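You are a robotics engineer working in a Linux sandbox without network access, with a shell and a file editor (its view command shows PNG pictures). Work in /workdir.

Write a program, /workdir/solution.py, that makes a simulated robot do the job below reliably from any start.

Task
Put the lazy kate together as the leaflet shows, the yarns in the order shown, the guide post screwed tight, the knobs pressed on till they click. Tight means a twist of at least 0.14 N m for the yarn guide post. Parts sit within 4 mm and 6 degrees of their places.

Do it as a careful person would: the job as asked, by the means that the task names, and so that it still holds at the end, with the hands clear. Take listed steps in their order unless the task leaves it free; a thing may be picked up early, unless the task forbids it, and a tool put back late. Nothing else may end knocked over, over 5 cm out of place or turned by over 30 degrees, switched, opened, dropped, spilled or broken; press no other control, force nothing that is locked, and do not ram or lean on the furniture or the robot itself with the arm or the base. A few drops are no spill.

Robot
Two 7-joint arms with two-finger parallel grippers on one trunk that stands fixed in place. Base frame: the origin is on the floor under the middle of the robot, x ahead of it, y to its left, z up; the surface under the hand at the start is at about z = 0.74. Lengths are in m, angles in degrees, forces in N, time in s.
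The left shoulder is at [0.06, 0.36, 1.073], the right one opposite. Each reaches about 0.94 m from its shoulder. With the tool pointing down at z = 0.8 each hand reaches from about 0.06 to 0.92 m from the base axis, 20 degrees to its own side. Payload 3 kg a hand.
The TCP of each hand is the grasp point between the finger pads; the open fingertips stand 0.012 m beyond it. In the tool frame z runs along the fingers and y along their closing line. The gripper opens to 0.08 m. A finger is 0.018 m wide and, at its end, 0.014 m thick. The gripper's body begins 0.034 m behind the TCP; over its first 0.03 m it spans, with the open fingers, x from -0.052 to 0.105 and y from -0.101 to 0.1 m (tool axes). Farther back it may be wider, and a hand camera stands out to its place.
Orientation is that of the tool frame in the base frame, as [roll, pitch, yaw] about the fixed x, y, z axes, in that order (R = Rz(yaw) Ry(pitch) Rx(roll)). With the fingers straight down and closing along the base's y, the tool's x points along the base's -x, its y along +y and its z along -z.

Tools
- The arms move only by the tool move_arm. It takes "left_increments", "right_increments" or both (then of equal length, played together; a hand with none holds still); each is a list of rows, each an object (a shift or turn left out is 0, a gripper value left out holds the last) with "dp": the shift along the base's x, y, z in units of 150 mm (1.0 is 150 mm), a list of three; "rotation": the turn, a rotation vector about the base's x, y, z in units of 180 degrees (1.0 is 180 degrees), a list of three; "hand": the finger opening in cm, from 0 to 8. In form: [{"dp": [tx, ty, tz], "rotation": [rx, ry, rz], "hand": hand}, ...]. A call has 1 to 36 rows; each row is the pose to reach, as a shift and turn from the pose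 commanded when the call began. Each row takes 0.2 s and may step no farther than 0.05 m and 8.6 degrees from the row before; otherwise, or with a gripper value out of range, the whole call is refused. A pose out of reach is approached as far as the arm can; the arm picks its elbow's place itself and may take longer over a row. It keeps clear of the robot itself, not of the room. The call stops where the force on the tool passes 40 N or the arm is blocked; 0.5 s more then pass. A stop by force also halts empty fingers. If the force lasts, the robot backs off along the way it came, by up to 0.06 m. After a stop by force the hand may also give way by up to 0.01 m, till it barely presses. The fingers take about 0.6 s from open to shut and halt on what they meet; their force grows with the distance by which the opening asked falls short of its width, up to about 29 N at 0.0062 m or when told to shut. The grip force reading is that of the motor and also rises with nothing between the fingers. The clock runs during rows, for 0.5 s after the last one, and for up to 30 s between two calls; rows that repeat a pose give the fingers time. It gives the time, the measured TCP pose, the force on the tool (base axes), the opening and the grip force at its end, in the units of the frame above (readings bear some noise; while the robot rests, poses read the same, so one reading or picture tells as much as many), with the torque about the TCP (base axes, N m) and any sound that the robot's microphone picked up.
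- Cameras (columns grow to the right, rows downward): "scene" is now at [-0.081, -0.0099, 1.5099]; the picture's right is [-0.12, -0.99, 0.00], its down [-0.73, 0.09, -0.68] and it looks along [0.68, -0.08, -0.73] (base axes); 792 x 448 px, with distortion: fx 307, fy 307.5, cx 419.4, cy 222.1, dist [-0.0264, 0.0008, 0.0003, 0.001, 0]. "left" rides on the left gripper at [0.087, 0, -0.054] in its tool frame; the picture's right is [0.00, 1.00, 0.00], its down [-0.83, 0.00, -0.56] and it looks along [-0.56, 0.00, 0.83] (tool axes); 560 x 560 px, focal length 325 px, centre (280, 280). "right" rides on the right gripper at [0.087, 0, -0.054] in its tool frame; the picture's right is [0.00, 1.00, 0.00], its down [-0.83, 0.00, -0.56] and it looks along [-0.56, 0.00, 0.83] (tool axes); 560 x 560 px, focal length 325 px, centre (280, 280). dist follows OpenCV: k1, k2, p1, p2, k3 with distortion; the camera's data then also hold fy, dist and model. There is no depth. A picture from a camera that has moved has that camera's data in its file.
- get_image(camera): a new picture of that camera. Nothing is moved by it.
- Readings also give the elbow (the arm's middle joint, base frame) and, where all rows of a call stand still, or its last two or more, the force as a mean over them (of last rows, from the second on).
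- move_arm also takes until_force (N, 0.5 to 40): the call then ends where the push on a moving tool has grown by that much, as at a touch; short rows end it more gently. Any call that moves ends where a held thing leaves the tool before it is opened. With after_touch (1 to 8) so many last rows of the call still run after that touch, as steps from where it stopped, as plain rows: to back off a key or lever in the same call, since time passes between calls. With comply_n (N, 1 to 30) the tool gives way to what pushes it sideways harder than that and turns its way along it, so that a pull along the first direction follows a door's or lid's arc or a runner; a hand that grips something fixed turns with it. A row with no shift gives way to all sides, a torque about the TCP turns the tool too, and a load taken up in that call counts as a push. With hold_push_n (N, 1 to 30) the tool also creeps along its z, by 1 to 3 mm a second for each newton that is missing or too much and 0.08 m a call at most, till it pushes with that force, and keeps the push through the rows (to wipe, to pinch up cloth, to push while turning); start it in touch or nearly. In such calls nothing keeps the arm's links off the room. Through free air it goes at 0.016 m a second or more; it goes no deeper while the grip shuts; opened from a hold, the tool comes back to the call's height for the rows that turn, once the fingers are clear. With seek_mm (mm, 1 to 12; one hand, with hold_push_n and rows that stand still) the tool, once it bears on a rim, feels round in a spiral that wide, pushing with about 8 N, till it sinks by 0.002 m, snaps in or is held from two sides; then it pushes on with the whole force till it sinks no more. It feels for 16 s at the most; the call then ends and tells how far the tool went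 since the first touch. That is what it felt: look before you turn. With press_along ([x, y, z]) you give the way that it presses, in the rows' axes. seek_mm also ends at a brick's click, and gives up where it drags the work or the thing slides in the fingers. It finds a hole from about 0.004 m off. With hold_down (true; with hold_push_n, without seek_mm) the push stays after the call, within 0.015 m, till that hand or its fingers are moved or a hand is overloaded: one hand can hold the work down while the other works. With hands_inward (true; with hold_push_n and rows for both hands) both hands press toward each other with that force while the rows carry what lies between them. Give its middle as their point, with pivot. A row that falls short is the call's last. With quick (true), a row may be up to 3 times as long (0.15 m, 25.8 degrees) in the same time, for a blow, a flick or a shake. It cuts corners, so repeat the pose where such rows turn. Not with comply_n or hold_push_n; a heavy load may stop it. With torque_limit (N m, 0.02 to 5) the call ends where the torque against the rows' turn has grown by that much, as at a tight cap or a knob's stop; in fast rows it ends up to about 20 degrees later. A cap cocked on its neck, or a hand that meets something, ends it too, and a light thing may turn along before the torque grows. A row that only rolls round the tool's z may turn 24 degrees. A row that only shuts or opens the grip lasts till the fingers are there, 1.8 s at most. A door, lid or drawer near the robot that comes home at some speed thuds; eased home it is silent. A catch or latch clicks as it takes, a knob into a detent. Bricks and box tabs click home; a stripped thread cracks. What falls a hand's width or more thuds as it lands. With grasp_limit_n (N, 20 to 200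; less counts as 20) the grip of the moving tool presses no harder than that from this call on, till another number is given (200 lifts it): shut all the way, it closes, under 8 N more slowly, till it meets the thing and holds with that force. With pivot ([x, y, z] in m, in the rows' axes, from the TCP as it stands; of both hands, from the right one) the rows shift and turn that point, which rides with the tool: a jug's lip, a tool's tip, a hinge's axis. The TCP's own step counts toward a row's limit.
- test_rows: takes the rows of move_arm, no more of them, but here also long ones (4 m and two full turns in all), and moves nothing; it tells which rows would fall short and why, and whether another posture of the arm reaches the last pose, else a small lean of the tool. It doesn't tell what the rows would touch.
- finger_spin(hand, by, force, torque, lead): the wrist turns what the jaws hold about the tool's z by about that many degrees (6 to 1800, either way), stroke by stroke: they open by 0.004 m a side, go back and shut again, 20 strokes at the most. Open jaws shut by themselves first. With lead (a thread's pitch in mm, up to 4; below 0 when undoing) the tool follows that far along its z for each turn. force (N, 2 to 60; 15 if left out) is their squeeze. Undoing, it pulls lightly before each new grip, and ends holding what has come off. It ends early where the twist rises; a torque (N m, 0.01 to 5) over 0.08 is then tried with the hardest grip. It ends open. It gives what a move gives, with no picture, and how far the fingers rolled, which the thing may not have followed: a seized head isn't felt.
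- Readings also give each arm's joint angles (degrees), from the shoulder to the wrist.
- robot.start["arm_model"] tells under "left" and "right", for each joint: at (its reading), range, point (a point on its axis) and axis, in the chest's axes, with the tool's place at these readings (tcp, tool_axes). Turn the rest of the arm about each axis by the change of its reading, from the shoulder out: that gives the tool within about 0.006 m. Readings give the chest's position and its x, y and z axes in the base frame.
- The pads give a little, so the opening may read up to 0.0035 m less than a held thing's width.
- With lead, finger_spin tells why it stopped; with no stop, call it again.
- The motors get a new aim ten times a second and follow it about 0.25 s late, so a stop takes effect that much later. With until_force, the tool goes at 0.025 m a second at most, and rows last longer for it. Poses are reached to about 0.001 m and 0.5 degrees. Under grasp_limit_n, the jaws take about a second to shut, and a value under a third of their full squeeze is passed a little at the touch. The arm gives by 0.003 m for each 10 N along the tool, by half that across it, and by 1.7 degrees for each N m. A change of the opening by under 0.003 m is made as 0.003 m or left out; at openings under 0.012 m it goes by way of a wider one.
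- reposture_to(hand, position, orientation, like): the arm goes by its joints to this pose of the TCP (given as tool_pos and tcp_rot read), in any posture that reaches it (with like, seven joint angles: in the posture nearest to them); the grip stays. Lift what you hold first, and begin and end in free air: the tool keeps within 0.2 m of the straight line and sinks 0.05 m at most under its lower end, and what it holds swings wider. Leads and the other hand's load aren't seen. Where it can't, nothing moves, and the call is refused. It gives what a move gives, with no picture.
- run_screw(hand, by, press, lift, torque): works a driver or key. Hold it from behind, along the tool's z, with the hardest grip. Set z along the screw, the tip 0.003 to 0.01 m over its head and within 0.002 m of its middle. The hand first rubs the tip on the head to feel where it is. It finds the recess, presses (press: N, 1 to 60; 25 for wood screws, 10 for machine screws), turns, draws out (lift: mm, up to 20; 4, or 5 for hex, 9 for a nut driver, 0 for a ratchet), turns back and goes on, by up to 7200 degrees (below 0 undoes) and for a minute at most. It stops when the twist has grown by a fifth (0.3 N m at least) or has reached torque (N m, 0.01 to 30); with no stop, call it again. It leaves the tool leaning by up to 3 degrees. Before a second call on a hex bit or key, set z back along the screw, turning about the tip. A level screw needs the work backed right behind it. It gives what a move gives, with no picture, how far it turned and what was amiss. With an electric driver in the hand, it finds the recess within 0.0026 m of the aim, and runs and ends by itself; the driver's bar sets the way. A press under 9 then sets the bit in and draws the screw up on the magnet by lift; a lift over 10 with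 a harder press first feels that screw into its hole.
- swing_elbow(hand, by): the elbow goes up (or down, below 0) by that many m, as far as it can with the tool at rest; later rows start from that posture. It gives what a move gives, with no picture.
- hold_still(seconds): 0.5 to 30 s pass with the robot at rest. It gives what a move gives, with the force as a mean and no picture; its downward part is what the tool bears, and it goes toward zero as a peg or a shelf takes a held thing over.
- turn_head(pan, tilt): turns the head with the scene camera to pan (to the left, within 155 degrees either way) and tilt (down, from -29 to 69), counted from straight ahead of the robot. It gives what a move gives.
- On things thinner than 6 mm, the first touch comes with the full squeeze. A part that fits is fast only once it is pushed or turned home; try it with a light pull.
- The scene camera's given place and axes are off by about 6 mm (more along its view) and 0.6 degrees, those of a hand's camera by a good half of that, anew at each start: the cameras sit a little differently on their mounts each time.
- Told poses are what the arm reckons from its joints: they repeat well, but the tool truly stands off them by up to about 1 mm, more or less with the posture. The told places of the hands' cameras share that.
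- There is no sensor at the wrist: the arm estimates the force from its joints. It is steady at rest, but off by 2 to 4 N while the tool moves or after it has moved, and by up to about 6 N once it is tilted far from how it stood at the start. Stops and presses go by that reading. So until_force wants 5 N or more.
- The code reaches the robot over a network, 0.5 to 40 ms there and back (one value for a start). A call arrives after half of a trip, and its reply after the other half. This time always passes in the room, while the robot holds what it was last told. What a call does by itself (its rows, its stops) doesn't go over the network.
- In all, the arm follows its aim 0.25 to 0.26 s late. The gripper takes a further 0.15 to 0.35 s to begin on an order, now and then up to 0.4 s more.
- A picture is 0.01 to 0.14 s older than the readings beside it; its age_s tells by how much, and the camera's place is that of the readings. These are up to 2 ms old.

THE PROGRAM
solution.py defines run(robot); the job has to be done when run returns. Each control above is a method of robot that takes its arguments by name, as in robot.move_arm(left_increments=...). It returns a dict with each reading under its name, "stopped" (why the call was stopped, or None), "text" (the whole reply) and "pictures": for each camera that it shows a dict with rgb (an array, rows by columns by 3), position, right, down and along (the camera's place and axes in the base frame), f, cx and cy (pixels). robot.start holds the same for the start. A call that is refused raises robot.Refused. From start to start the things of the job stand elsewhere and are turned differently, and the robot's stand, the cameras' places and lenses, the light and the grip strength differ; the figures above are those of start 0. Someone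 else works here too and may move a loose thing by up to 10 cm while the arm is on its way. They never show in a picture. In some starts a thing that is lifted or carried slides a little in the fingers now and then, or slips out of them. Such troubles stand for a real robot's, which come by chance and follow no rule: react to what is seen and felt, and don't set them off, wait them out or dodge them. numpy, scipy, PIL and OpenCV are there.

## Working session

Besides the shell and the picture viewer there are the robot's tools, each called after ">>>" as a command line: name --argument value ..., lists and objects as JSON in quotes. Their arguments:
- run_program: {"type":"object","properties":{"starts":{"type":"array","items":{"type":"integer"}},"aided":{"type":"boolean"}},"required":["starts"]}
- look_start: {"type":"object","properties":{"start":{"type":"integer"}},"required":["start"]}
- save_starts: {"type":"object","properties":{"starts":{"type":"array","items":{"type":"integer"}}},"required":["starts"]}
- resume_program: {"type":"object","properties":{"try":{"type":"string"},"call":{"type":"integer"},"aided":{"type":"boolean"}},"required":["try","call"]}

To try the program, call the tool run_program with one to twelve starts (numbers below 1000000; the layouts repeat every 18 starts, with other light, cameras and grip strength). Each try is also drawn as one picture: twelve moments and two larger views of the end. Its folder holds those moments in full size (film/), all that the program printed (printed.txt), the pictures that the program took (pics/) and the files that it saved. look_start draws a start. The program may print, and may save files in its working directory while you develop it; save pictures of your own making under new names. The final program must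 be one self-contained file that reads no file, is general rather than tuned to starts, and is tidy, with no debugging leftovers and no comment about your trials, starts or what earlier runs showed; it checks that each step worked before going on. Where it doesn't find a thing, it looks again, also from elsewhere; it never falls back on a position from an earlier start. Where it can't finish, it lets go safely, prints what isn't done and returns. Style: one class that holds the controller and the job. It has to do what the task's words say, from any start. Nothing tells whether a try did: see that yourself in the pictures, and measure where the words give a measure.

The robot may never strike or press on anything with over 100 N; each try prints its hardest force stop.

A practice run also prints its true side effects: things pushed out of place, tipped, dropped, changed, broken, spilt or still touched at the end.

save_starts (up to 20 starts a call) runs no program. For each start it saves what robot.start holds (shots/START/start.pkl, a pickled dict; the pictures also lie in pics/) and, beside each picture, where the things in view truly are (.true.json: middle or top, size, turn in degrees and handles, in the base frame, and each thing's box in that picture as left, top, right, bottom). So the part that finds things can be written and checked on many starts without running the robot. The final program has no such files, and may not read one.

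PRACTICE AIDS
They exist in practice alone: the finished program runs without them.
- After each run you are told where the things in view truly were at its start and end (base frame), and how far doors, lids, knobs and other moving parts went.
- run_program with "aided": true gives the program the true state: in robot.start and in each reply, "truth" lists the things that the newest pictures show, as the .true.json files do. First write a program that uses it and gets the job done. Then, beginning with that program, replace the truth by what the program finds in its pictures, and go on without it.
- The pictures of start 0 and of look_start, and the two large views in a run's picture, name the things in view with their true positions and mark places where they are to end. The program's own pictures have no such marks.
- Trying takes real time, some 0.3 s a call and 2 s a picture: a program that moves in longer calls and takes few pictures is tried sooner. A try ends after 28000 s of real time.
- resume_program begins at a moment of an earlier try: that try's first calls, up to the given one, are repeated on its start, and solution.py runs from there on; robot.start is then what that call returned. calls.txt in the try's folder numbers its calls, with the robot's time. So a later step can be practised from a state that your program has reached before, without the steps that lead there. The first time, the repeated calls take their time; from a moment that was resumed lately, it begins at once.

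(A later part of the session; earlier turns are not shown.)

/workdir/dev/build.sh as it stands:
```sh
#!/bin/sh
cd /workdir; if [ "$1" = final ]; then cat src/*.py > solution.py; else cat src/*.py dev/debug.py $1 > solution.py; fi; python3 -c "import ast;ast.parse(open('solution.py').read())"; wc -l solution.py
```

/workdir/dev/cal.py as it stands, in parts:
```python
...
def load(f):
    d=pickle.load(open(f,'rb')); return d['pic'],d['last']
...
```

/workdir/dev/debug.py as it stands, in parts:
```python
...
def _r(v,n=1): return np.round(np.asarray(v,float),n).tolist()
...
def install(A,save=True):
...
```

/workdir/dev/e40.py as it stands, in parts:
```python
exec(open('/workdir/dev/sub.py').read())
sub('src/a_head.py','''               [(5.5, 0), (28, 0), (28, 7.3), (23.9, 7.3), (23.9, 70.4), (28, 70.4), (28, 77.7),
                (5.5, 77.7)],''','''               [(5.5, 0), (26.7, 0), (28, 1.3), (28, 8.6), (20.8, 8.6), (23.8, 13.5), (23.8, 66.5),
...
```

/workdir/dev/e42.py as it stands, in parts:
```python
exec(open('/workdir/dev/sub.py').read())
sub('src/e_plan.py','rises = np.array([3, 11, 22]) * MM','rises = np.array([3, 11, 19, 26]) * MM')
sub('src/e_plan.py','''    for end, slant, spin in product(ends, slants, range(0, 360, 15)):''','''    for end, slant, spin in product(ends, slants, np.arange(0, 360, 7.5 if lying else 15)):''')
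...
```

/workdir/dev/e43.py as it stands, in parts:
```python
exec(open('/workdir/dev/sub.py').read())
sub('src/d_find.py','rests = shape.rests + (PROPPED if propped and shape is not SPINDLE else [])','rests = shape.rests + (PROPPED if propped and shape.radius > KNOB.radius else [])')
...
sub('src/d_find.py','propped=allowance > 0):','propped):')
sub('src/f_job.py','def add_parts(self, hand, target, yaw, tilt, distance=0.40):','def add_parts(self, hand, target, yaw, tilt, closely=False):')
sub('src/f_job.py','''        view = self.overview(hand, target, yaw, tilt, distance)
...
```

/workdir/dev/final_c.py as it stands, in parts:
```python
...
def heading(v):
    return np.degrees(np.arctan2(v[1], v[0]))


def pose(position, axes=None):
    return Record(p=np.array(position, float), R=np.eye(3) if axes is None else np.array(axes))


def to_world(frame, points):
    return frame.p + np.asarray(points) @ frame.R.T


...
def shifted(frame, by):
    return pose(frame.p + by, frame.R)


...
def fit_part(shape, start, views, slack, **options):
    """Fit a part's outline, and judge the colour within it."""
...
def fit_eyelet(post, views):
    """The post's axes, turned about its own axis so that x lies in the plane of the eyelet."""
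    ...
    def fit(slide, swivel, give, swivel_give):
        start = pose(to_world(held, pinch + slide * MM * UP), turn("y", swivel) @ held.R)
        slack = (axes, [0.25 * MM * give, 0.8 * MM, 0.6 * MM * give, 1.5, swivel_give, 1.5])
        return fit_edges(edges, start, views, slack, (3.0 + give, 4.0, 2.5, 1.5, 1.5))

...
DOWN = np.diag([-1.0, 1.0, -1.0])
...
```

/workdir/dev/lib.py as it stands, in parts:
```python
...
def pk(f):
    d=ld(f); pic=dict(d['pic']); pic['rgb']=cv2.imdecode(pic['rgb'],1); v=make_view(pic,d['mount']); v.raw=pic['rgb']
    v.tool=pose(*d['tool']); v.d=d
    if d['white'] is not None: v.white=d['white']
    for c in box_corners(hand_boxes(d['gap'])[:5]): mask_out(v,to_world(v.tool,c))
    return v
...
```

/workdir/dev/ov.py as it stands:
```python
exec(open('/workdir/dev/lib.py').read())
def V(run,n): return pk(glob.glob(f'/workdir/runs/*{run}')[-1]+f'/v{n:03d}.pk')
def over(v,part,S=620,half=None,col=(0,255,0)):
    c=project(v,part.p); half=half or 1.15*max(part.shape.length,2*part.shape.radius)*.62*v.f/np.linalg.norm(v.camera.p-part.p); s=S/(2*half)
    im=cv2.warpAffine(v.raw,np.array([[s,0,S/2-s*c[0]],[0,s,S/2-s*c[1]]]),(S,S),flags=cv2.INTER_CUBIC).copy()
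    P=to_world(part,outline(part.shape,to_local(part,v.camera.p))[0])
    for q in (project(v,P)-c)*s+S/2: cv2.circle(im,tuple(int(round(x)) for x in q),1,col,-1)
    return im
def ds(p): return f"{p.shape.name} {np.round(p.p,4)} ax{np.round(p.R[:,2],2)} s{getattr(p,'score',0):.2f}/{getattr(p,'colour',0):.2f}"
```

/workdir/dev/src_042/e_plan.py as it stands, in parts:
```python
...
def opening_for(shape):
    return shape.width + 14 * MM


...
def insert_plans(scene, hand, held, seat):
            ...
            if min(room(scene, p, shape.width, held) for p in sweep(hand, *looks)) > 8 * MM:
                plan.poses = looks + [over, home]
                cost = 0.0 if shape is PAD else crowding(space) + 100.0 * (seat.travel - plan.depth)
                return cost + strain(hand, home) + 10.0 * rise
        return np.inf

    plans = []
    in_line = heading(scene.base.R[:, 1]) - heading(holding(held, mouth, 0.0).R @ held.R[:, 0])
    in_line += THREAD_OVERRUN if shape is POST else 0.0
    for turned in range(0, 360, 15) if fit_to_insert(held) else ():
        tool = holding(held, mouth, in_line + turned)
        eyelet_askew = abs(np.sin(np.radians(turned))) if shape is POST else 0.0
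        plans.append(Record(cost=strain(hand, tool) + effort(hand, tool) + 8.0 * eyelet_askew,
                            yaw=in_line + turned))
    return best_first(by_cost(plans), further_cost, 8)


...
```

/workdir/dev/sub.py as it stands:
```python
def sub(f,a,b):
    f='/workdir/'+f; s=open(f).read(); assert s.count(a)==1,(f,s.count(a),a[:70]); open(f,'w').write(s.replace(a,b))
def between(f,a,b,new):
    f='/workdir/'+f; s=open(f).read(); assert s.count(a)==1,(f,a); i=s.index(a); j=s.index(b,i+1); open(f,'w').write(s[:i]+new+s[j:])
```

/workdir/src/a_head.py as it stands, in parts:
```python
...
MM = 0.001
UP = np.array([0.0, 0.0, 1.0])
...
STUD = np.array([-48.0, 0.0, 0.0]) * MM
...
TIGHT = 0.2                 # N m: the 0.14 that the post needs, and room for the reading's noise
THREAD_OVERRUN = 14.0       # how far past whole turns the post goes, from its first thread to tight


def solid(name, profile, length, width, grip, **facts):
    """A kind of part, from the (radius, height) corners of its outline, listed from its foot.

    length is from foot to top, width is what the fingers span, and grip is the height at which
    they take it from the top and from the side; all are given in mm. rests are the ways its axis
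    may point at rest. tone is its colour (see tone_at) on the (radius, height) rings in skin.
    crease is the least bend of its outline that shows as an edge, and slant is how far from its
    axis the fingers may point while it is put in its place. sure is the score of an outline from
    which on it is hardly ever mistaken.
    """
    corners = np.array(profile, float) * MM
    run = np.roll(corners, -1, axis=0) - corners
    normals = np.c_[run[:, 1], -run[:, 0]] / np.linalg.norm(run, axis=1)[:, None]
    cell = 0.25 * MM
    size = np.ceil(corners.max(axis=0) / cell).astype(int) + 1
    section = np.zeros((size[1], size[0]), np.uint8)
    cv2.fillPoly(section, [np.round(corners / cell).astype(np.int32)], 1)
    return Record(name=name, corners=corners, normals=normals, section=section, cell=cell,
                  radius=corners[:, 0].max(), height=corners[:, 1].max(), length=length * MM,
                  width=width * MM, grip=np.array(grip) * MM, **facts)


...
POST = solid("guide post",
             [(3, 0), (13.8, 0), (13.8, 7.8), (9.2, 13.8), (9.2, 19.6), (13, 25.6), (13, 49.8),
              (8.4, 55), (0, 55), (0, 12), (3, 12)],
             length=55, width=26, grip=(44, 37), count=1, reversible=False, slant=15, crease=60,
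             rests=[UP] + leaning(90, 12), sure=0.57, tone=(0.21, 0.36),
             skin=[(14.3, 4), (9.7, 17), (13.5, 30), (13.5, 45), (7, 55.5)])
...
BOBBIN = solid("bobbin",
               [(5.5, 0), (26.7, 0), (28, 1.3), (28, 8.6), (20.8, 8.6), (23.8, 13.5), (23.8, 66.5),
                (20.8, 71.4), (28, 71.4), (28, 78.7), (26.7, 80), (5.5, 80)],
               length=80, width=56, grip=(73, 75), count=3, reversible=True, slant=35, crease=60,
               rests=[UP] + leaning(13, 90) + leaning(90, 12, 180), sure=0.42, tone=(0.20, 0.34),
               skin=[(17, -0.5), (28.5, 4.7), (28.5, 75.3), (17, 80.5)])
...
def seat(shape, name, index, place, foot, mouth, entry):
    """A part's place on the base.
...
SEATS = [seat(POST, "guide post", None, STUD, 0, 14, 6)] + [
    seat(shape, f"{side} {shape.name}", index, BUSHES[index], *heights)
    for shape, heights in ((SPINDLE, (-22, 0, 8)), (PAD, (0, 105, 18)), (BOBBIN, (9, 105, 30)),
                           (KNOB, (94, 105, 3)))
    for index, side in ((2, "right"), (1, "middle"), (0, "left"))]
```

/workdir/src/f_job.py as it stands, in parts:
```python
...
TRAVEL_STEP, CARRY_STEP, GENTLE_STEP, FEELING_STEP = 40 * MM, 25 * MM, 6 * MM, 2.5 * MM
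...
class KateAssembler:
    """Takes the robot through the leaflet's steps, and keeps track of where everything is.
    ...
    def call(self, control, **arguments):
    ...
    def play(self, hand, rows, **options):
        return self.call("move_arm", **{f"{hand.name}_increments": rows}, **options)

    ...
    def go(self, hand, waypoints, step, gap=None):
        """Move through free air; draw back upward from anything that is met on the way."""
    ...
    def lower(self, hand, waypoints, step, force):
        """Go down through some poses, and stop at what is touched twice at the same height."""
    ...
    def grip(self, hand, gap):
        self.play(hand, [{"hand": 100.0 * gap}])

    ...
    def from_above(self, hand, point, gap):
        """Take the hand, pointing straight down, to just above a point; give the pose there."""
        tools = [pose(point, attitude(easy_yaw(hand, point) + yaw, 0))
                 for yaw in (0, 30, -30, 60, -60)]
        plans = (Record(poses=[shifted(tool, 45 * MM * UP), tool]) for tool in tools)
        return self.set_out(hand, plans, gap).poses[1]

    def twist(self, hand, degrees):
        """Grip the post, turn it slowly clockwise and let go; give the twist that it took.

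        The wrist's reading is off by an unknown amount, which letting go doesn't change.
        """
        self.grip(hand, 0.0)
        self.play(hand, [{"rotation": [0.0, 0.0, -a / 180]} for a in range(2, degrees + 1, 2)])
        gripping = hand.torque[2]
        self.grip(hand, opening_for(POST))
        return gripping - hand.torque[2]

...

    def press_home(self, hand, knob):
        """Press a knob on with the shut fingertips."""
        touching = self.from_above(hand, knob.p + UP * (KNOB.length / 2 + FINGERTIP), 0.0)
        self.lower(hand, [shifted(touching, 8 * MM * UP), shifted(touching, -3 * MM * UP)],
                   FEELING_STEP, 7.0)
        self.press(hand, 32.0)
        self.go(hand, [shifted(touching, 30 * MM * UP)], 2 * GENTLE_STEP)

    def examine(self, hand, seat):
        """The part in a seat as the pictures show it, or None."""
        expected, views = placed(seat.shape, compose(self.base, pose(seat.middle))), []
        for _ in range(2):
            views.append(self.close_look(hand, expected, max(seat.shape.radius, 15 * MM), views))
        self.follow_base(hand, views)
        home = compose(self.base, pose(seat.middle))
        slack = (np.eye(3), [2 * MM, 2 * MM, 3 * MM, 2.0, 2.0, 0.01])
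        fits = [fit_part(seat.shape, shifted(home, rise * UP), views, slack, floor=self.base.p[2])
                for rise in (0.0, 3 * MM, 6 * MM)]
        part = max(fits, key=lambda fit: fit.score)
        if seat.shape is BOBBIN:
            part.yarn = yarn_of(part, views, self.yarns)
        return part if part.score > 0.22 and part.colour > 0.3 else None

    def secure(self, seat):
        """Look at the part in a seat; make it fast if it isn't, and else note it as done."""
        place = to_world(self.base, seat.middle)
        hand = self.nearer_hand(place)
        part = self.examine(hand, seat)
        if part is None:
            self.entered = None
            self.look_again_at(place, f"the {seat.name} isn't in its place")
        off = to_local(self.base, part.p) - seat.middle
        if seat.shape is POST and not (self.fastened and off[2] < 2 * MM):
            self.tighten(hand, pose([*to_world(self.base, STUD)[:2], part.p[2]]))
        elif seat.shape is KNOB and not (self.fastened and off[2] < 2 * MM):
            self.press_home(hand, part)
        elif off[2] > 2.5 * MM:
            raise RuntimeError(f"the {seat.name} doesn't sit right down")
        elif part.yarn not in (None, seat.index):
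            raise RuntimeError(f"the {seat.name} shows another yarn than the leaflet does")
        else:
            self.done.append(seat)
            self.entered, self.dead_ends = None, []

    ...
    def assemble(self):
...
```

```bash
cd /workdir && grep -n "def fit_eyelet" -A32 solution.py; grep -n "fit_eyelet" solution.py; grep -n "^def fit_held" -A28 solution.py; grep -n "^def holding" -A22 solution.py; grep -n "^def best_first" -A22 solution.py;  grep -n "^def strain" -A22 solution.py; grep -n "^def effort" -A12 solution.py
```

```text
641:def fit_eyelet(post, views):
642-    """The post's axes, turned about its own axis so that x lies in the plane of the eyelet."""
643-    slack = (post.R, [0.2 * MM, 0.2 * MM, 0.5 * MM, 0.2, 0.2, 10.0])
644-    fits = [fit_edges(eyelet_outline, pose(post.p, post.R @ turn("z", spin)), views, slack,
645-                      (4.0, 2.0, 1.5)) for spin in range(0, 180, 10)]
646-    x = max(fits, key=lambda fit: fit.score).R[:, 0]
647-    return post.R @ turn("z", heading(x @ post.R))
648-
649-
650-def on_leaflet(view, leaflet, point):
651-    """Whether a point would be hidden by the leaflet, so that what shows there is only printed."""
652-    eye, spot = to_local(leaflet, [view.camera.p, point])
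653-    crossing = eye + (spot - eye) * eye[2] / (eye[2] - spot[2])
654-    return spot[2] < 0 < eye[2] and (np.abs(crossing[:2]) < LEAFLET_HALF).all()
655-
656-
657-def floor_for(shape, guess, scene):
658-    """The height under which a part's edges are hidden: an upright spindle stands in a hole."""
659-    sunk = shape is SPINDLE and guess.R[2, 2] > 0.9
660-    return floor_under(scene.slabs, guess.p) + MM if sunk else 0.0
661-
662-
663-def share_in_sight(view, part):
664-    points = outline(part.shape, to_local(part, view.camera.p), 4 * MM)[0]
665-    return in_sight(view, to_world(part, points)).mean()
666-
667-
668-def share_walled_off(scene, eye, part):
669-    """How much of a part the base or the rack hides from the eye."""
670-    points = surface(part)[::5]
671-    points = points[points[:, 2] > floor_under(scene.slabs, points) + 3 * MM]
672-    rays = points[:, None] + unit(eye - points)[:, None] * np.arange(3, 70, 4)[:, None] * MM
673-    return (rays[..., 2] < floor_under(scene.slabs, rays)).any(axis=1).sum() / max(len(points), 1)
641:def fit_eyelet(post, views):
914:        part.R = fit_eyelet(part, views)
2274:    wrapg('fit_eyelet',lambda r,p,v:None)
883:def fit_held(held, views):
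884-    """The pose of a part in the fingers, in the tool's frame.
885-
886-    A hand's camera can't judge well how far off the part is. So of the poses that suit the
887-    pictures, the one is taken that asks for the least change; a slide downward asks for little.
888-    """
889-    views = [Record(**{**vars(view), "camera": relative(view.tool, view.camera)}) for view in views]
890-    shape, pinch = held.shape, to_local(held, held.p * [0, 1, 0])
891-    axes = turn("y", -slant_of(held))
892-    swivels = () if shape is KNOB else (0, -8, 8, -18, 18)      # a knob looks alike either way
893-
894-    def edges(eye):
895-        return moved(outline(shape, eye + pinch), -pinch)
896-
897-    def fit(slide, swivel, give, swivel_give):
898-        start = pose(to_world(held, pinch + slide * MM * UP), turn("y", swivel) @ held.R)
899-        slack = (axes, [0.25 * MM * give, 0.8 * MM, 0.6 * MM * give, 1.5, swivel_give, 1.5])
900-        return fit_edges(edges, start, views, slack, (3.0 + give, 4.0, 2.5, 1.5, 1.5))
901-
902-    def merit(fit):
903-        shift = (to_local(held, fit.p) - pinch) / MM
904-        return (fit.score - 0.02 * np.hypot(shift[0], shift[1])
905-                - 0.03 * max(shift[2], -0.2 * shift[2])
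906-                - 0.02 * angle_between(fit.R[:, 2], held.R[:, 2]))
907-
908-    slides = (3, 0, -3, -6, -10, -14, -18, -22)
909-    fits = [fit(0, 0, 1, 0.4)] + [fit(slide, 0, 5, 0.4) for slide in slides]
910-    fits += [fit(slide, swivel, 5, 2.0) for slide, swivel in product(slides, swivels)]
911-    best = max(fits, key=merit)
1217:def holding(held, place, yaw, lean=0.0):
1218-    """The tool pose that has a held part standing on a point, leaning so far from upright."""
1219-    hanging = DOWN @ held.R[:, 2]
1220-    axis = turn("z", heading(hanging)) @ turn("y", lean) @ UP
1221-    axes = turn("z", yaw) @ turn_onto(hanging, axis) @ DOWN
1222-    return pose(place + UP * drop_of(held.shape, axis) - axes @ held.p, axes)
1223-
1224-
1225-def fit_to_insert(held):
1226-    return abs(slant_of(held)) < held.shape.slant and abs(held.R[1, 2]) < 0.2
1227-
1228-
1229-def opening_for(shape):
1230-    return shape.width + 14 * MM
1231-
1232-
1233-def clear_above(tool, top):
1234-    """A pose raised so that the fingertips are well above some height."""
1235-    return shifted(tool, UP * max(top + FINGERTIP + 15 * MM - tool.p[2], 20 * MM))
1236-
1237-
1238-def insert_plans(scene, hand, held, seat):
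1239-    """Ways to see a seat from both sides of the held part, and then to lower the part into it."""
1154:def best_first(plans, further_cost, batch=25):
1155-    """Yield the usable ones of some ranked plans, roughly from the cheapest on.
1156-
1157-    further_cost completes a plan. That is slow, so it is done batch by batch.
1158-    """
1159-    def usable():
1160-        for plan in plans:
1161-            plan.cost += further_cost(plan)
1162-            if np.isfinite(plan.cost):
1163-                yield plan
1164-
1165-    source = usable()
1166-    while chosen := by_cost(islice(source, batch)):
1167-        yield from chosen
1168-
1169-
1170-# ---------------------------------------------------------------------------- plans
1171-# A plan is a record with a cost and the tool poses to go through.
1172-def aimed(target, yaw, tilt, distance):
1173-    """The tool pose whose camera looks at a point from so far away."""
1174-    axes = attitude(yaw, tilt)
1175-    return pose(target - axes @ (distance * SIGHT + LENS), axes)
1176-
984:def strain(hand, tool):
985-    """How awkward a pose is for the arm; infinite beyond its range."""
986-    twist = abs(angles_of(hand, tool)[0] - easy_yaw(hand, tool.p))
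987-    reach = stretch(hand, tool)
988-    if twist > 157.0 or reach > FULL_STRETCH:
989-        return np.inf
990-    line = tool.p - 0.207 * tool.R[:, 2] - hand.shoulder
991-    side = unit(np.cross(UP, line))
992-    if tool.R[:, 2] @ unit(np.cross(line, side)) > 0.3 * abs(tool.R[:, 2] @ side) - 0.22:
993-        return np.inf       # the wrist would have to bend over backward
994-    backward = tool.R[:, 2] @ unit((hand.shoulder - tool.p) * [1, 1, 0])
995-    return (twist / 140.0) ** 4 + max(reach - 0.66, 0.0) / 0.035 + 5.0 * max(backward - 0.4, 0.0)
996-
997-
998-def effort(hand, tool):
999-    """How far a pose is from where the hand is now."""
1000-    swing = np.abs(angles_of(hand, tool) - angles_of(hand, hand.tool)).sum()
1001-    return np.linalg.norm(tool.p - hand.tool.p) + swing / 300.0
1002-
1003-
1004-def much_alike(a, b):
1005-    return np.linalg.norm(a.p - b.p) < 25 * MM and np.linalg.norm(turn_between(a, b)) < 25.0
1006-
998:def effort(hand, tool):
999-    """How far a pose is from where the hand is now."""
1000-    swing = np.abs(angles_of(hand, tool) - angles_of(hand, hand.tool)).sum()
1001-    return np.linalg.norm(tool.p - hand.tool.p) + swing / 300.0
1002-
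1003-
1004-def much_alike(a, b):
1005-    return np.linalg.norm(a.p - b.p) < 25 * MM and np.linalg.norm(turn_between(a, b)) < 25.0
1006-
1007-
1008-def within_reach(hand, tool):
1009-    """A pose, drawn toward the shoulder if it is too far for the arm."""
1010-    excess = max(stretch(hand, tool) - FULL_STRETCH, 0.0)
```

```bash
cd /workdir && cat > dev/t30.py <<'E'
exec(open('/workdir/dev/ov.py').read())
for d in sorted(glob.glob('/workdir/runs/053_*')):
    out=[]; vs=[]
    for f in sorted(glob.glob(d+'/v*.pk')):
        raw=pickle.load(open(f,'rb')); t=[x for x in raw['truth'] if 'post' in x['name']]
        if raw['held'] and t and t[0]['tilt']<4:
            x=raw['tool'][1]@raw['held']['R'][:,0]; out.append(f"{f[-6:-3]} held {heading(x)%180:.0f} true {t[0]['yaw']%180:.0f}")
        elif t and abs(t[0]['centre'][2]-.82)<.0011 and not raw['held']:
            vs.append((pk(f),t[0]))
    if len(vs)>=2:
        t=vs[1][1]; views=[v for v,_ in vs[:2]]
        p=fit_part(POST,pose(np.array(t['centre'])-[0,0,.010]),views,(np.eye(3),[2*MM,2*MM,3*MM,2.,2.,.01]),floor=.777)
        R=fit_eyelet(p,views); out.append(f"| on stud: fit {heading(R[:,0])%180:.1f} true {t['yaw']%180}")
    print(d[-9:],*out[-3:],sep='  ')
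E
python3 dev/t30.py; grep -h "post truth" runs/036_start217/printed.txt runs/036_start222/printed.txt; grep -n "twist\|finger_spin" runs/053_start227/calls.txt; sed -n 135,146p runs/053_start227/calls.txt | tr '\n' ';'
```

```text
start1025  027 held 104 true 103  028 held 104 true 103  | on stud: fit 104.0 true 103.0
start1026  027 held 105 true 104  028 held 104 true 104  | on stud: fit 104.7 true 105.0
start1034  031 held 104 true 105  032 held 104 true 105  | on stud: fit 107.3 true 106.0
_start227  027 held 119 true 119  028 held 119 true 119  | on stud: fit 118.9 true 119.0
_start228  026 held 103 true 103  027 held 104 true 103  | on stud: fit 100.8 true 101.0
_start229  033 held 104 true 106  034 held 104 true 106  | on stud: fit 104.3 true 106.0
_start230  026 held 104 true 99  027 held 104 true 99  | on stud: fit 101.9 true 101.0
_start231  032 held 104 true 103  033 held 104 true 103  | on stud: fit 105.5 true 104.0
_start232  036 held 104 true 103  037 held 104 true 103  | on stud: fit 103.9 true 103.0
_start233  027 held 104 true 106  028 held 104 true 106  | on stud: fit 105.6 true 105.0
[354|42]   post truth [([0.577, -0.02, 0.82], -75.0)]
[358|44]   post truth [([0.576, -0.02, 0.816], -100.0)]
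[327|37]   post truth [([0.527, -0.02, 0.82], 103.0)]
[332|39]   post truth [([0.527, -0.021, 0.816], 92.0)]
125:125 228.6 s finger_spin
126:126 284.0 s finger_spin
142:142 310.3 s finger_spin
135 292.7 s get_image;136 293.5 s move_arm;137 294.8 s move_arm;138 296.3 s move_arm;139 297.2 s move_arm;140 297.2 s get_image;141 297.9 s move_arm;142 310.3 s finger_spin;143 310.3 s get_image;144 311.5 s move_arm;145 314.4 s move_arm;146 315.5 s move_arm;
```

```bash
cd /workdir; sed -n 116,125p runs/053_start227/calls.txt | tr '\n' ';'; cat > dev/x7.py <<'E'
def run(robot):
    A=KateAssembler(robot); h=min(A.hands,key=lambda h:h.tool.p[2]); N=h.name
    def tr():
        r=robot.get_image(camera=N); t=r.get('truth'); t=t.get('things',t) if isinstance(t,dict) else t
        return [(int(x['yaw']%180),x['centre'][2]) for x in t if 'post' in x['name']][0]
    def rot(d,step=2):
        n=int(np.ceil(abs(d)/step)); r=A.play(h,[{'rotation':[0,0,d*k/n/180]} for k in range(1,n+1)]); print('rot',d,tr(),_r(h.force),[l for l in r['text'].split('\n') if l.startswith('heard')])
    def tight():
        for _ in range(3):
            r=A.call("finger_spin", hand=N, by=1200, lead=1, torque=0.25, force=20)
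            if r['stopped']: break
        A.twist(h,24); print('FINAL',tr())
    print('start',tr()); A.grip(h,0.0); rot(25); rot(-50); tight()
    for _ in range(3):
        r=A.call("finger_spin", hand=N, by=-700, lead=-1, force=30); print('undo',r['fingers rolled'],r['stopped'],tr(),h.gap)
        if r['stopped'] and 'twist' not in r['stopped']: break
E
dev/build.sh dev/x7.py
```

```text
116 154.6 s get_image;117 154.8 s test_rows;118 157.7 s move_arm;119 160.2 s move_arm;120 160.2 s get_image;121 161.3 s move_arm;122 163.8 s move_arm;123 164.7 s move_arm;124 164.7 s get_image;125 228.6 s finger_spin;2321 solution.py
```

>>> resume_program --try "053_start227" --call 120 --aided true

```text
start 227: the program ran to its end; ended at 401 s after 18 calls; force stops 0; side effects: kate guide is still touched; picture: runs/054_start227/film.png
truly, at the start (base frame, m): steel spindle middle [0.685, 0.095, 0.814], turned -90.0 degrees; cork brake pad middle [0.462, 0.103, 0.752], turned 93.0 degrees; red yarn bobbin middle [0.423, -0.274, 0.785], turned -168.0 degrees; steel spindle middle [0.685, 0.15, 0.814], turned -90.0 degrees; cork brake pad middle [0.613, 0.256, 0.752], turned -127.0 degrees; white yarn bobbin middle [0.455, -0.099, 0.788], turned -175.0 degrees; steel spindle middle [0.685, 0.205, 0.814], turned -90.0 degrees; cork brake pad middle [0.731, 0.276, 0.752], turned 110.0 degrees; blue yarn bobbin middle [0.463, -0.385, 0.788], turned 49.0 degrees; end knob middle [0.747, 0.144, 0.759], turned -35.0 degrees; end knob middle [0.549, 0.165, 0.759], turned 123.0 degrees; end knob middle [0.449, 0.011, 0.759], turned -80.0 degrees; yarn guide post middle [0.463, -0.464, 0.761], turned 29.0 degrees; kate base middle [0.575, -0.12,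 0.77], turned -90.0 degrees; grey work board middle [0.595, -0.12, 0.757], turned -90.0 degrees; lazy kate leaflet middle [0.888, -0.12, 0.873], turned -92.0 degrees
truly, at the end (base frame, m): steel spindle middle [0.685, 0.095, 0.814], turned -90.0 degrees; cork brake pad middle [0.462, 0.103, 0.752], turned 93.0 degrees; red yarn bobbin middle [0.423, -0.274, 0.785], turned -168.0 degrees; steel spindle middle [0.685, 0.15, 0.814], turned -90.0 degrees; cork brake pad middle [0.613, 0.256, 0.752], turned -127.0 degrees; white yarn bobbin middle [0.455, -0.099, 0.788], turned -175.0 degrees; steel spindle middle [0.685, 0.205, 0.814], turned -90.0 degrees; cork brake pad middle [0.731, 0.276, 0.752], turned 110.0 degrees; blue yarn bobbin middle [0.463, -0.385, 0.788], turned 49.0 degrees; end knob middle [0.747, 0.144, 0.759], turned -35.0 degrees; end knob middle [0.549, 0.165, 0.759], turned 123.0 degrees; end knob middle [0.449, 0.011, 0.759], turned -80.0 degrees; yarn guide post middle [0.527, -0.12, 0.825], turned 78.0 degrees; kate base middle [0.575, -0.12, 0.77], turned -90.0 degrees; grey work board middle [0.595, -0.12, 0.757], turned -90.0 degrees; lazy kate leaflet middle [0.888, -0.12, 0.873], turned -92.0 degrees
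start (119, 0.82)
rot 25 (122, 0.82) [-4.1, 1.0, 0.3] []
rot -50 (72, 0.819) [-1.0, 1.3, -0.4] []
FINAL (119, 0.816)
undo -700.0 None (98, 0.818) 0.0388
undo -700.0 None (78, 0.819) 0.0388
undo -180.0 it has come off its thread and is still held (78, 0.825) 0.0247
```

```bash
cd /workdir; cat > dev/x8.py <<'E'
def run(robot):
    A=KateAssembler(robot); h=min(A.hands,key=lambda h:h.tool.p[2]); N=h.name
    def tr():
        r=robot.get_image(camera=N); t=r.get('truth'); t=t.get('things',t) if isinstance(t,dict) else t
        return [(int(x['yaw']%180),x['centre'][2]) for x in t if 'post' in x['name']][0]
    def rot(d,step=2):
        n=int(np.ceil(abs(d)/step)); r=A.play(h,[{'rotation':[0,0,d*k/n/180]} for k in range(1,n+1)]); return f'{d:+d}:{tr()[0]}'
    def dz(d): A.play(h,[{'dp':[0,0,d*MM/.15]}]*3)
    print('start',tr()); A.grip(h,0.0)
    for d in (2,3,4,5,6):
        dz(-d); f=h.force[2]; t=tr(); dz(f*.3); print('push',d,round(f,1),t,rot(8),rot(-8),round(h.force[2],1))
    def off():
        r=A.call("finger_spin", hand=N, by=-90, lead=-1, force=30); print('undo',r['fingers rolled'],r['stopped'],tr(),h.gap,h.tool.p[2])
    A.grip(h,.04)
E
dev/build.sh dev/x8.py
```

```text
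2319 solution.py
```

>>> resume_program --try "042_start1026" --call 127 --aided true

```text
start 1026: the program ran to its end; ended at 203 s after 38 calls; force stops 0; side effects: none; picture: runs/055_start1026/film.png
truly, at the start (base frame, m): steel spindle middle [0.785, 0.195, 0.814], turned -90.0 degrees; cork brake pad middle [0.547, 0.089, 0.752], turned -137.0 degrees; red yarn bobbin middle [0.571, -0.241, 0.788], turned 52.0 degrees; steel spindle middle [0.785, 0.25, 0.814], turned -90.0 degrees; cork brake pad middle [0.86, 0.357, 0.75], turned -106.0 degrees; white yarn bobbin middle [0.846, -0.372, 0.788], turned 47.0 degrees; steel spindle middle [0.785, 0.305, 0.814], turned -90.0 degrees; cork brake pad middle [0.853, 0.258, 0.752], turned 64.0 degrees; blue yarn bobbin middle [0.849, -0.28, 0.788], turned 111.0 degrees; end knob middle [0.685, 0.196, 0.759], turned 93.0 degrees; end knob middle [0.553, 0.147, 0.759], turned -41.0 degrees; end knob middle [0.753, 0.37, 0.759], turned -6.0 degrees; yarn guide post middle [0.641, -0.378, 0.761], turned 161.0 degrees; kate base middle [0.675, -0.02, 0.77], turned -90.0 degrees; grey work board middle [0.695, -0.02, 0.757], turned -90.0 degrees
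truly, at the end (base frame, m): steel spindle middle [0.785, 0.195, 0.814], turned -90.0 degrees; cork brake pad middle [0.547, 0.089, 0.752], turned -137.0 degrees; red yarn bobbin middle [0.571, -0.241, 0.788], turned 52.0 degrees; steel spindle middle [0.785, 0.25, 0.814], turned -90.0 degrees; cork brake pad middle [0.86, 0.357, 0.75], turned -106.0 degrees; white yarn bobbin middle [0.846, -0.372, 0.788], turned 47.0 degrees; steel spindle middle [0.785, 0.305, 0.814], turned -90.0 degrees; cork brake pad middle [0.853, 0.258, 0.752], turned 64.0 degrees; blue yarn bobbin middle [0.849, -0.28, 0.788], turned 111.0 degrees; end knob middle [0.685, 0.196, 0.759], turned 93.0 degrees; end knob middle [0.553, 0.147, 0.759], turned -41.0 degrees; end knob middle [0.753, 0.37, 0.759], turned -6.0 degrees; yarn guide post middle [0.627, -0.02, 0.82], turned 102.0 degrees; kate base middle [0.675, -0.02, 0.77], turned -90.0 degrees; grey work board middle [0.695, -0.02, 0.757], turned -90.0 degrees; lazy kate leaflet middle [0.99, -0.004, 0.873], turned -88.0 degrees
start (104, 0.82)
push 2 4.5 (103, 0.82) +8:111 -8:103 3.6
push 3 9.4 (103, 0.82) +8:111 -8:103 4.2
push 4 12.2 (103, 0.82) +8:111 -8:103 5.0
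push 5 14.5 (103, 0.82) +8:110 -8:102 5.6
push 6 16.8 (102, 0.82) +8:110 -8:102 6.3
```

```bash
cd /workdir; cat > dev/t31.py <<'E'
import glob,re,numpy as np
rows=[]
for d in sorted(glob.glob('/workdir/runs/0*')):
    try: s=open(d+'/printed.txt').read()
    except Exception: continue
    s=s.split('The guide post is in its place')[0]
    pt=re.findall(r'post truth \[\(\[([^\]]*)\], ([-\d.]+)\)',s)
    if len(pt)<2: continue
    p=np.array(eval(pt[0][0])); a,b=float(pt[0][1]),float(pt[-1][1])
    sd=[np.array(eval(x)) for x in re.findall(r'SET DOWN guide post (\[[^\]]*\])',s)]
    sy=re.findall(r'TRUTH moved yarn guide post (\[[^\]]*\]) T 0 yaw ([-\d.]+)',s)
    ov=(a-b+180)%360-180
    dist=np.linalg.norm((sd[-1]-p)[:2])*1000 if sd else -1
    rows.append((ov,d[-13:],a,round(dist),sd[-1][2] if sd else 0,sy[-1][1] if sy else '',len(re.findall('stopped in row',s)),'seek' in s))
rows.sort(); print(len(rows),[int(r[0]) for r in rows])
for r in rows:
    if r[0]<7 or r[3]<45: print(r)
E
python3 dev/t31.py | cut -c1-700
```

```text
83 [-2, -2, -1, 0, 0, 0, 0, 0, 0, 0, 9, 11, 11, 11, 11, 11, 11, 12, 12, 13, 13, 13, 13, 13, 14, 14, 14, 14, 14, 14, 14, 14, 14, 14, 14, 14, 14, 14, 14, 14, 14, 14, 15, 15, 15, 15, 15, 15, 15, 15, 15, 15, 15, 15, 15, 15, 15, 15, 15, 15, 15, 15, 15, 15, 15, 16, 16, 16, 16, 16, 16, 17, 17, 17, 18, 18, 18, 19, 20, 22, 23, 25, 39]
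(-2.0, '/017_start109', -73.0, 34, np.float64(0.8055), '-156.0', 4, False)
(-2.0, '/036_start225', 105.0, 31, np.float64(0.8048), '15.0', 2, False)
(-1.0, '/030_start206', -73.0, 29, np.float64(0.8052), '164.0', 4, False)
(0.0, '/013_start119', -89.0, 33, np.float64(0.8057), '180.0', 3, False)
(0.0, '/036_start220', 104.0, 31, np.float64(0.8045), '164.0', 4, False)
(0.0, '/036_start226', 102.0, 33, np.float64(0.8043), '0.0', 3, False)
(0.0, '/053_start227', -61.0, 31, np.float64(0.8042), '-150.0', 2, False)
(0.0, 'ns/015_start4', 104.0, 30, np.float64(0.8049), '164.0', 3, False)
(0.0, 's/014_start10', 105.0, 32, np.float64(0.8048), '0.0', 2, False)
(0.0, 's/015_start10', 104.0, 32, np.float64(0.8045), '0.0', 1, False)
(9.0, '/031_start209', -75.0, 33, np.float64(0.8055), '-150.0', 2, False)
(11.0, '/013_start109', 93.0, 34, np.float64(0.8052), '105.0', 3, False)
(11.0, '/030_start200', 104.0, 33, np.float64(0.8063), '15.0', 2, False)
(11.0, '/036_start221', 104.0, 32, np.float64(0.8053), '0.0', 2, False)
(11.0, '/036_start222', 103.0, 34, np.float64(0.8051), '16.0', 2, False)
(11.0, 'ns/020_start0', 105.0, -1, 0, '8.0', 2, False)
(11.0, 's/021_start11', -61.0, 32, np.float64(0.8054), '-150.0', 3, False)
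(12.0, '/031_start208', 104.0, 33, np.float64(0.8053), '0.0', 4, False)
(12.0, '/053_start232', 103.0, 32, np.float64(0.805), '8.0', 2, False)
(13.0, '/017_start112', 105.0, 32, np.float64(0.8057), '159.0', 5, False)
(13.0, '/017_start113', 105.0, 32, np.float64(0.805), '-1.0', 3, False)
(13.0, '/017_start114', 102.0, 32, np.float64(0.8053), '16.0', 4, False)
(13.0, '/021_start115', 104.0, 32, np.float64(0.8058), '-1.0', 2, False)
(13.0, 's/015_start17', 104.0, 33, np.float64(0.8047), '-1.0', 4, False)
(14.0, '/013_start108', -94.0, 31, np.float64(0.8055), '167.0', 3, False)
(14.0, '/013_start111', 89.0, 32, np.float64(0.8056), '105.0', 3, False)
(14.0, '/013_start114', 87.0, 32, np.float64(0.8056), '15.0', 3, False)
(14.0, '/017_start116', -76.0, 33, np.float64(0.8051), '165.0', 4, False)
(14.0, '/031_start211', 107.0, 32, np.float64(0.8053), '15.0', 4, False)
(14.0, '/031_start215', 103.0, 33, np.float64(0.805), '0.0', 3, False)
(14.0, '/036_start223', 106.0, 33, np.float64(0.8045), '0.0', 3, False)
(14.0, '/053_start228', 101.0, 32, np.float64(0.806), '45.0', 3, False)
(14.0, '/053_start231', -76.0, 33, np.float64(0.8051), '174.0', 4, False)
(14.0, '053_start1025', 103.0, 31, np.float64(0.8053), '0.0', 4, False)
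(14.0, '053_start1034', -74.0, 32, np.float64(0.805), '165.0', 4, False)
(14.0, 'ns/016_start4', 105.0, 30, np.float64(0.8052), '164.0', 4, False)
(14.0, 'ns/020_start5', 103.0, 34, np.float64(0.8045), '0.0', 4, False)
(14.0, 'ns/020_start7', -79.0, 33, np.float64(0.8053), '-72.0', 4, False)
(14.0, 'ns/020_start9', 105.0, 32, np.float64(0.8053), '15.0', 2, False)
(14.0, 's/016_start17', 104.0, 33, np.float64(0.8046), '0.0', 3, False)
(14.0, 's/020_start15', 105.0, 33, np.float64(0.8054), '31.0', 3, False)
(14.0, 's/025_start17', -76.0, 32, np.float64(0.8049), '-101.0', 4, False)
(15.0, '/013_start123', -88.0, 31, np.float64(0.8053), '-149.0', 3, False)
(15.0, '/013_start124', 92.0, 33, np.float64(0.8046), '16.0', 4, False)
(15.0, '/017_start115', 102.0, 32, np.float64(0.806), '0.0', 2, False)
(15.0, '/017_start117', 103.0, 34, np.float64(0.805), '16.0', 4, False)
(15.0, '/017_start121', 103.0, 34, np.float64(0.8052), '15.0', 2, False)
(15.0, '/017_start122', 104.0, 32, np.float64(0.8046), '46.0', 3, False)
(15.0, '/017_start123', -76.0, 31, np.float64(0.8055), '-150.0', 4, False)
(15.0, '/017_start125', 106.0, 34, np.float64(0.8057), '1.0', 2, False)
(15.0, '/021_start125', 106.0, 33, np.float64(0.8052), '1.0', 2, False)
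(15.0, '/030_start201', 103.0, 32, np.float64(0.8058), '0.0', 4, False)
(15.0, '/030_start202', 104.0, 31, np.float64(0.8054), '165.0', 3, False)
(15.0, '/030_start203', 103.0, 34, np.float64(0.805), '-11.0', 2, False)
(15.0, '/031_start204', 104.0, 32, np.float64(0.8057), '15.0', 4, False)
(15.0, '/031_start210', -76.0, 31, np.float64(0.8047), '152.0', 4, False)
(15.0, '/031_start212', 104.0, 32, np.float64(0.8048), '45.0', 3, False)
(15.0, '/036_start218', 104.0, 34, np.float64(0.8057), '14.0', 2, False)
(15.0, '/036_start219', 105.0, 33, np.float64(0.8057), '14.0', 2, False)
(15.0, '/053_start230', 101.0, 33, np.float64(0.8055), '12.0', 3, False)
(15.0, '/053_start233', 105.0, 33, np.float64(0.8049), '8.0', 4, False)
(15.0, 'ns/014_start8', -74.0, 29, np.float64(0.8046), '164.0', 3, False)
(15.0, 'ns/020_start1', -74.0, 31, np.float64(0.8049), '-41.0', 2, False)
(15.0, 'ns/020_start3', 104.0, 34, np.float64(0.8042), '30.0', 3, False)
(15.0, 's/020_start13', 103.0, 31, np.float64(0.8051), '15.0', 4, False)
(16.0, '/013_start113', 91.0, 32, np.float64(0.8048), '1.0', 3, False)
(16.0, '/013_start115', 88.0, 32, np.float64(0.8054), '0.0', 3, False)
(16.0, '/036_start224', -75.0, 30, np.float64(0.8047), '166.0', 2, False)
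(16.0, '/053_start229', 106.0, 33, np.float64(0.8055), '15.0', 2, False)
(16.0, 'ns/014_start4', 104.0, 30, np.float64(0.8054), '164.0', 4, False)
(16.0, 'ns/015_start8', -71.0, 29, np.float64(0.8047), '164.0', 3, False)
(17.0, '/017_start118', 106.0, 33, np.float64(0.8051), '151.0', 3, False)
(17.0, '/030_start204', 105.0, 34, np.float64(0.8056), '15.0', 2, False)
(17.0, '/030_start205', 105.0, 33, np.float64(0.8055), '1.0', 2, False)
(18.0, '/013_start110', 92.0, 32, np.float64(0.8054), '15.0', 3, False)
(18.0, '/031_start214', 105.0, 34, np.float64(0.8049), '15.0', 3, False)
(18.0, 's/016_start10', 105.0, 32, np.float64(0.8047), '31.0', 3, False)
(19.0, '/031_start213', -75.0, 31, np.float64(0.805), '-157.0', 4, False)
(20.0, '053_start1026', 105.0, 32, np.float64(0.8048), '15.0', 2, False)
(22.0, '/021_start123', -76.0, 31, np.float64(0.8052), '-150.0', 4, False)
(23.0, '/031_start216', 104.0, 33, np.float64(0.8054), '45.0', 3, False)
(25.0, '/036_start217', -75.0, 32, np.float64(0.805), '-158.0', 3, False)
(39.0, '/030_start207', 104.0, 33, np.float64(0.8053), '15.0', 3, False)
```

```bash
cd /workdir; cat > dev/x9.py <<'E'
def run(robot):
    A=KateAssembler(robot); h=min(A.hands,key=lambda h:h.tool.p[2]); N=h.name
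    def tr():
        r=robot.get_image(camera=N); t=r.get('truth'); t=t.get('things',t) if isinstance(t,dict) else t
        return [(int(x['yaw']%180),x['centre'][2]) for x in t if 'post' in x['name']][0]
    def rot(d,step=2):
        n=int(np.ceil(abs(d)/step)); r=A.play(h,[{'rotation':[0,0,d*k/n/180]} for k in range(1,n+1)]); return f'{d:+d}:{tr()[0]}'
    print('start',tr()); A.grip(h,0.0)
    print(rot(24),rot(-50),rot(60))
    A.grip(h,.04); print(rot(-34,8))
    for _ in range(3):
        r=A.call("finger_spin", hand=N, by=1200, lead=1, torque=0.25, force=20)
        if r['stopped']: break
    A.twist(h,24); print('FINAL',tr())
E
dev/build.sh dev/x9.py
```

```text
2319 solution.py
```

>>> resume_program --try "042_start1026" --call 127 --aided true

```text
start 1026: the program ran to its end; ended at 323 s after 17 calls; force stops 0; side effects: none; picture: runs/056_start1026/film.png
truly, at the start (base frame, m): steel spindle middle [0.785, 0.195, 0.814], turned -90.0 degrees; cork brake pad middle [0.547, 0.089, 0.752], turned -137.0 degrees; red yarn bobbin middle [0.571, -0.241, 0.788], turned 52.0 degrees; steel spindle middle [0.785, 0.25, 0.814], turned -90.0 degrees; cork brake pad middle [0.86, 0.357, 0.75], turned -106.0 degrees; white yarn bobbin middle [0.846, -0.372, 0.788], turned 47.0 degrees; steel spindle middle [0.785, 0.305, 0.814], turned -90.0 degrees; cork brake pad middle [0.853, 0.258, 0.752], turned 64.0 degrees; blue yarn bobbin middle [0.849, -0.28, 0.788], turned 111.0 degrees; end knob middle [0.685, 0.196, 0.759], turned 93.0 degrees; end knob middle [0.553, 0.147, 0.759], turned -41.0 degrees; end knob middle [0.753, 0.37, 0.759], turned -6.0 degrees; yarn guide post middle [0.641, -0.378, 0.761], turned 161.0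 degrees; kate base middle [0.675, -0.02, 0.77], turned -90.0 degrees; grey work board middle [0.695, -0.02, 0.757], turned -90.0 degrees
truly, at the end (base frame, m): steel spindle middle [0.785, 0.195, 0.814], turned -90.0 degrees; cork brake pad middle [0.547, 0.089, 0.752], turned -137.0 degrees; red yarn bobbin middle [0.571, -0.241, 0.788], turned 52.0 degrees; steel spindle middle [0.785, 0.25, 0.814], turned -90.0 degrees; cork brake pad middle [0.86, 0.357, 0.75], turned -106.0 degrees; white yarn bobbin middle [0.846, -0.372, 0.788], turned 47.0 degrees; steel spindle middle [0.785, 0.305, 0.814], turned -90.0 degrees; cork brake pad middle [0.853, 0.258, 0.752], turned 64.0 degrees; blue yarn bobbin middle [0.849, -0.28, 0.788], turned 111.0 degrees; end knob middle [0.685, 0.196, 0.759], turned 93.0 degrees; end knob middle [0.553, 0.147, 0.759], turned -41.0 degrees; end knob middle [0.753, 0.37, 0.759], turned -6.0 degrees; yarn guide post middle [0.627, -0.021, 0.816], turned 93.0 degrees; kate base middle [0.675, -0.021, 0.77], turned -90.0 degrees; grey work board middle [0.695, -0.02, 0.757], turned -90.0 degrees; lazy kate leaflet middle [0.99, -0.004, 0.873], turned -88.0 degrees
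start (104, 0.82)
+24:127 -50:77 +60:136
-34:136
FINAL (93, 0.816)
```

```bash
cd /workdir; python3 - <<'E'
s=open('/workdir/dev/x9.py').read()
s=s.replace("""    print(rot(24),rot(-50),rot(60))
    A.grip(h,.04); print(rot(-34,8))
""","""    print(rot(15)); A.play(h,[{'dp':[0,0,-1.5*MM/.15]}]); print(h.force,rot(-40))
    A.grip(h,.04); print(rot(25,8))
""")
open('/workdir/dev/x9.py','w').write(s)
E
dev/build.sh dev/x9.py
```

```text
2319 solution.py
```

>>> resume_program --try "042_start1026" --call 127 --aided true

```text
start 1026: the program ran to its end; ended at 295 s after 16 calls; force stops 0; side effects: none; picture: runs/057_start1026/film.png
truly, at the start (base frame, m): steel spindle middle [0.785, 0.195, 0.814], turned -90.0 degrees; cork brake pad middle [0.547, 0.089, 0.752], turned -137.0 degrees; red yarn bobbin middle [0.571, -0.241, 0.788], turned 52.0 degrees; steel spindle middle [0.785, 0.25, 0.814], turned -90.0 degrees; cork brake pad middle [0.86, 0.357, 0.75], turned -106.0 degrees; white yarn bobbin middle [0.846, -0.372, 0.788], turned 47.0 degrees; steel spindle middle [0.785, 0.305, 0.814], turned -90.0 degrees; cork brake pad middle [0.853, 0.258, 0.752], turned 64.0 degrees; blue yarn bobbin middle [0.849, -0.28, 0.788], turned 111.0 degrees; end knob middle [0.685, 0.196, 0.759], turned 93.0 degrees; end knob middle [0.553, 0.147, 0.759], turned -41.0 degrees; end knob middle [0.753, 0.37, 0.759], turned -6.0 degrees; yarn guide post middle [0.641, -0.378, 0.761], turned 161.0 degrees; kate base middle [0.675, -0.02, 0.77], turned -90.0 degrees; grey work board middle [0.695, -0.02, 0.757], turned -90.0 degrees
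truly, at the end (base frame, m): steel spindle middle [0.785, 0.195, 0.814], turned -90.0 degrees; cork brake pad middle [0.547, 0.089, 0.752], turned -137.0 degrees; red yarn bobbin middle [0.571, -0.241, 0.788], turned 52.0 degrees; steel spindle middle [0.785, 0.25, 0.814], turned -90.0 degrees; cork brake pad middle [0.86, 0.357, 0.75], turned -106.0 degrees; steel spindle middle [0.785, 0.305, 0.814], turned -90.0 degrees; cork brake pad middle [0.853, 0.258, 0.752], turned 64.0 degrees; blue yarn bobbin middle [0.849, -0.28, 0.788], turned 111.0 degrees; end knob middle [0.685, 0.196, 0.759], turned 93.0 degrees; end knob middle [0.553, 0.147, 0.759], turned -41.0 degrees; end knob middle [0.753, 0.37, 0.759], turned -6.0 degrees; yarn guide post middle [0.627, -0.02, 0.816], turned 103.0 degrees; kate base middle [0.675, -0.02, 0.77], turned -90.0 degrees; grey work board middle [0.695, -0.02, 0.757], turned -90.0 degrees; lazy kate leaflet middle [0.99, -0.004, 0.873], turned -88.0 degrees
start (104, 0.82)
+15:118
[-1.7 -2.1  4.8] -40:78
+25:78
FINAL (103, 0.816)
```

```bash
cd /workdir; python3 - <<'E'
exec(open('/workdir/dev/sub.py').read())
between('src/f_job.py',"    def twist(self, hand, degrees):","    def press_home(self, hand, knob):",'''    def roll(self, hand, degrees):
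        """Turn the hand slowly about the vertical."""
        steps = np.linspace(0.0, degrees, 2 + int(abs(degrees) / 2))[1:]
        self.play(hand, [{"rotation": [0.0, 0.0, step / 180.0]} for step in steps])

    def start_thread(self, hand, post):
        """Turn the post back, and then forward under a light push till its thread has caught.

        It comes tight after whole turns from there, so this sets the way its eyelet will face.
        """
        askew = (heading(post.R[:, 0]) - heading(self.base.R[:, 1]) + 90.0) % 180.0 - 90.0
        self.grip(hand, 0.0)
        self.roll(hand, np.clip(THREAD_LEAD_IN - askew, 0.0, 60.0))
        self.play(hand, [{"dp": [0.0, 0.0, -1.5 * MM / 0.15]}])
        self.roll(hand, -2 * THREAD_LEAD_IN)
        self.grip(hand, opening_for(POST))

    def turn_home(self, hand):
        """Turn the post on with the hardest grip, and let go; give the twist that it took.

        The twist is the change of the reading at letting go, as that is free of the arm's offset.
        """
        self.grip(hand, 0.0)
        self.roll(hand, -24.0)
        gripping = hand.torque[2]
        self.grip(hand, opening_for(POST))
        return gripping - hand.torque[2]

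    def tighten(self, hand, post):
        """Screw the post down till it takes a twist well above what is asked."""
        head = pose([*to_world(self.base, STUD)[:2], post.p[2] + POST.grip[0] - POST.length / 2])
        self.lower(hand, [self.from_above(hand, head.p, opening_for(POST))], GENTLE_STEP, 9.0)
        self.start_thread(hand, post)
        for _ in range(5):
            reply = self.call("finger_spin", hand=hand.name, by=1200, lead=1, torque=0.25, force=20)
            self.fastened = bool(reply["stopped"]) and self.turn_home(hand) > TIGHT
            if self.fastened:
                break
        self.grip(hand, opening_for(POST))
        self.go(hand, [shifted(hand.tool, 55 * MM * UP)], 2 * GENTLE_STEP)

''')
sub('src/f_job.py',"""        head = pose([*to_world(self.base, STUD)[:2], post.p[2] + POST.grip[0] - POST.length / 2])
        self.lower(hand, [self.from_above(hand, head.p, opening_for(POST))], GENTLE_STEP, 9.0)""",
"""        head = np.r_[to_world(self.base, STUD)[:2], post.p[2] + POST.grip[0] - POST.length / 2]
        self.lower(hand, [self.from_above(hand, head, opening_for(POST))], GENTLE_STEP, 9.0)""")
sub('src/f_job.py',"self.tighten(hand, pose([*to_world(self.base, STUD)[:2], part.p[2]]))","self.tighten(hand, part)")
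sub('src/f_job.py',"""        part = max(fits, key=lambda fit: fit.score)
        if seat.shape is BOBBIN:""","""        part = max(fits, key=lambda fit: fit.score)
        if seat.shape is POST:
            part.R = fit_eyelet(part, views)
        if seat.shape is BOBBIN:""")
between('src/a_head.py',"THREAD_OVERRUN = 14.0","\n\n\ndef solid","THREAD_LEAD_IN = 14.5       # how far the post turns on the stud before its thread catches")
sub('src/e_plan.py',"    in_line += THREAD_OVERRUN if shape is POST else 0.0\n","")
sub('src/e_plan.py',"8.0 * eyelet_askew","30.0 * eyelet_askew")
E
sed -n 34,42p src/a_head.py; cat > dev/x6.py <<'E'
def run(robot):
    A=KateAssembler(robot); install(A,save=True); del SEATS[1:]; out=[]; roll=A.roll; th=A.turn_home; call=A.call
    def tr(h):
        r=robot.get_image(camera=h.name); t=r.get('truth'); t=t.get('things',t) if isinstance(t,dict) else t
        return int(([x['yaw']%180 for x in t if 'post' in x['name']]+[999])[0])
    def c2(c,**k):
        r=call(c,**k)
        if 'crack' in r['text']: out.append('CRACK')
        return r
    def r2(h,d):
        y=tr(h); f=h.force[2]; roll(h,d); out.append(f'{y}({d:+.0f},F{f:.0f}){tr(h)}')
    def t2(h):
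        t=th(h); out.append(f'T{t:.2f}'); return t
    A.roll=r2; A.call=c2; A.turn_home=t2
    A.assemble(); print(' '*2600); print(' '.join(out))
E
dev/build.sh dev/x6.py
```

```text
LEAFLET_SLOPE = 60.0
LEAFLET_YARNS = np.array([[-66.0, -29.0, 0.0], [-71.0, -52.5, 0.0], [-76.0, -76.0, 0.0]]) * MM
EYELET = Record(height=65.5 * MM, radius=7.8 * MM, wire=1.3 * MM)
TIGHT = 0.2                 # N m: the 0.14 that the post needs, and room for the reading's noise
THREAD_LEAD_IN = 14.5       # how far the post turns on the stud before its thread catches


def solid(name, profile, length, width, grip, **facts):
    """A kind of part, from the (radius, height) corners of its outline, listed from its foot.
2338 solution.py
```

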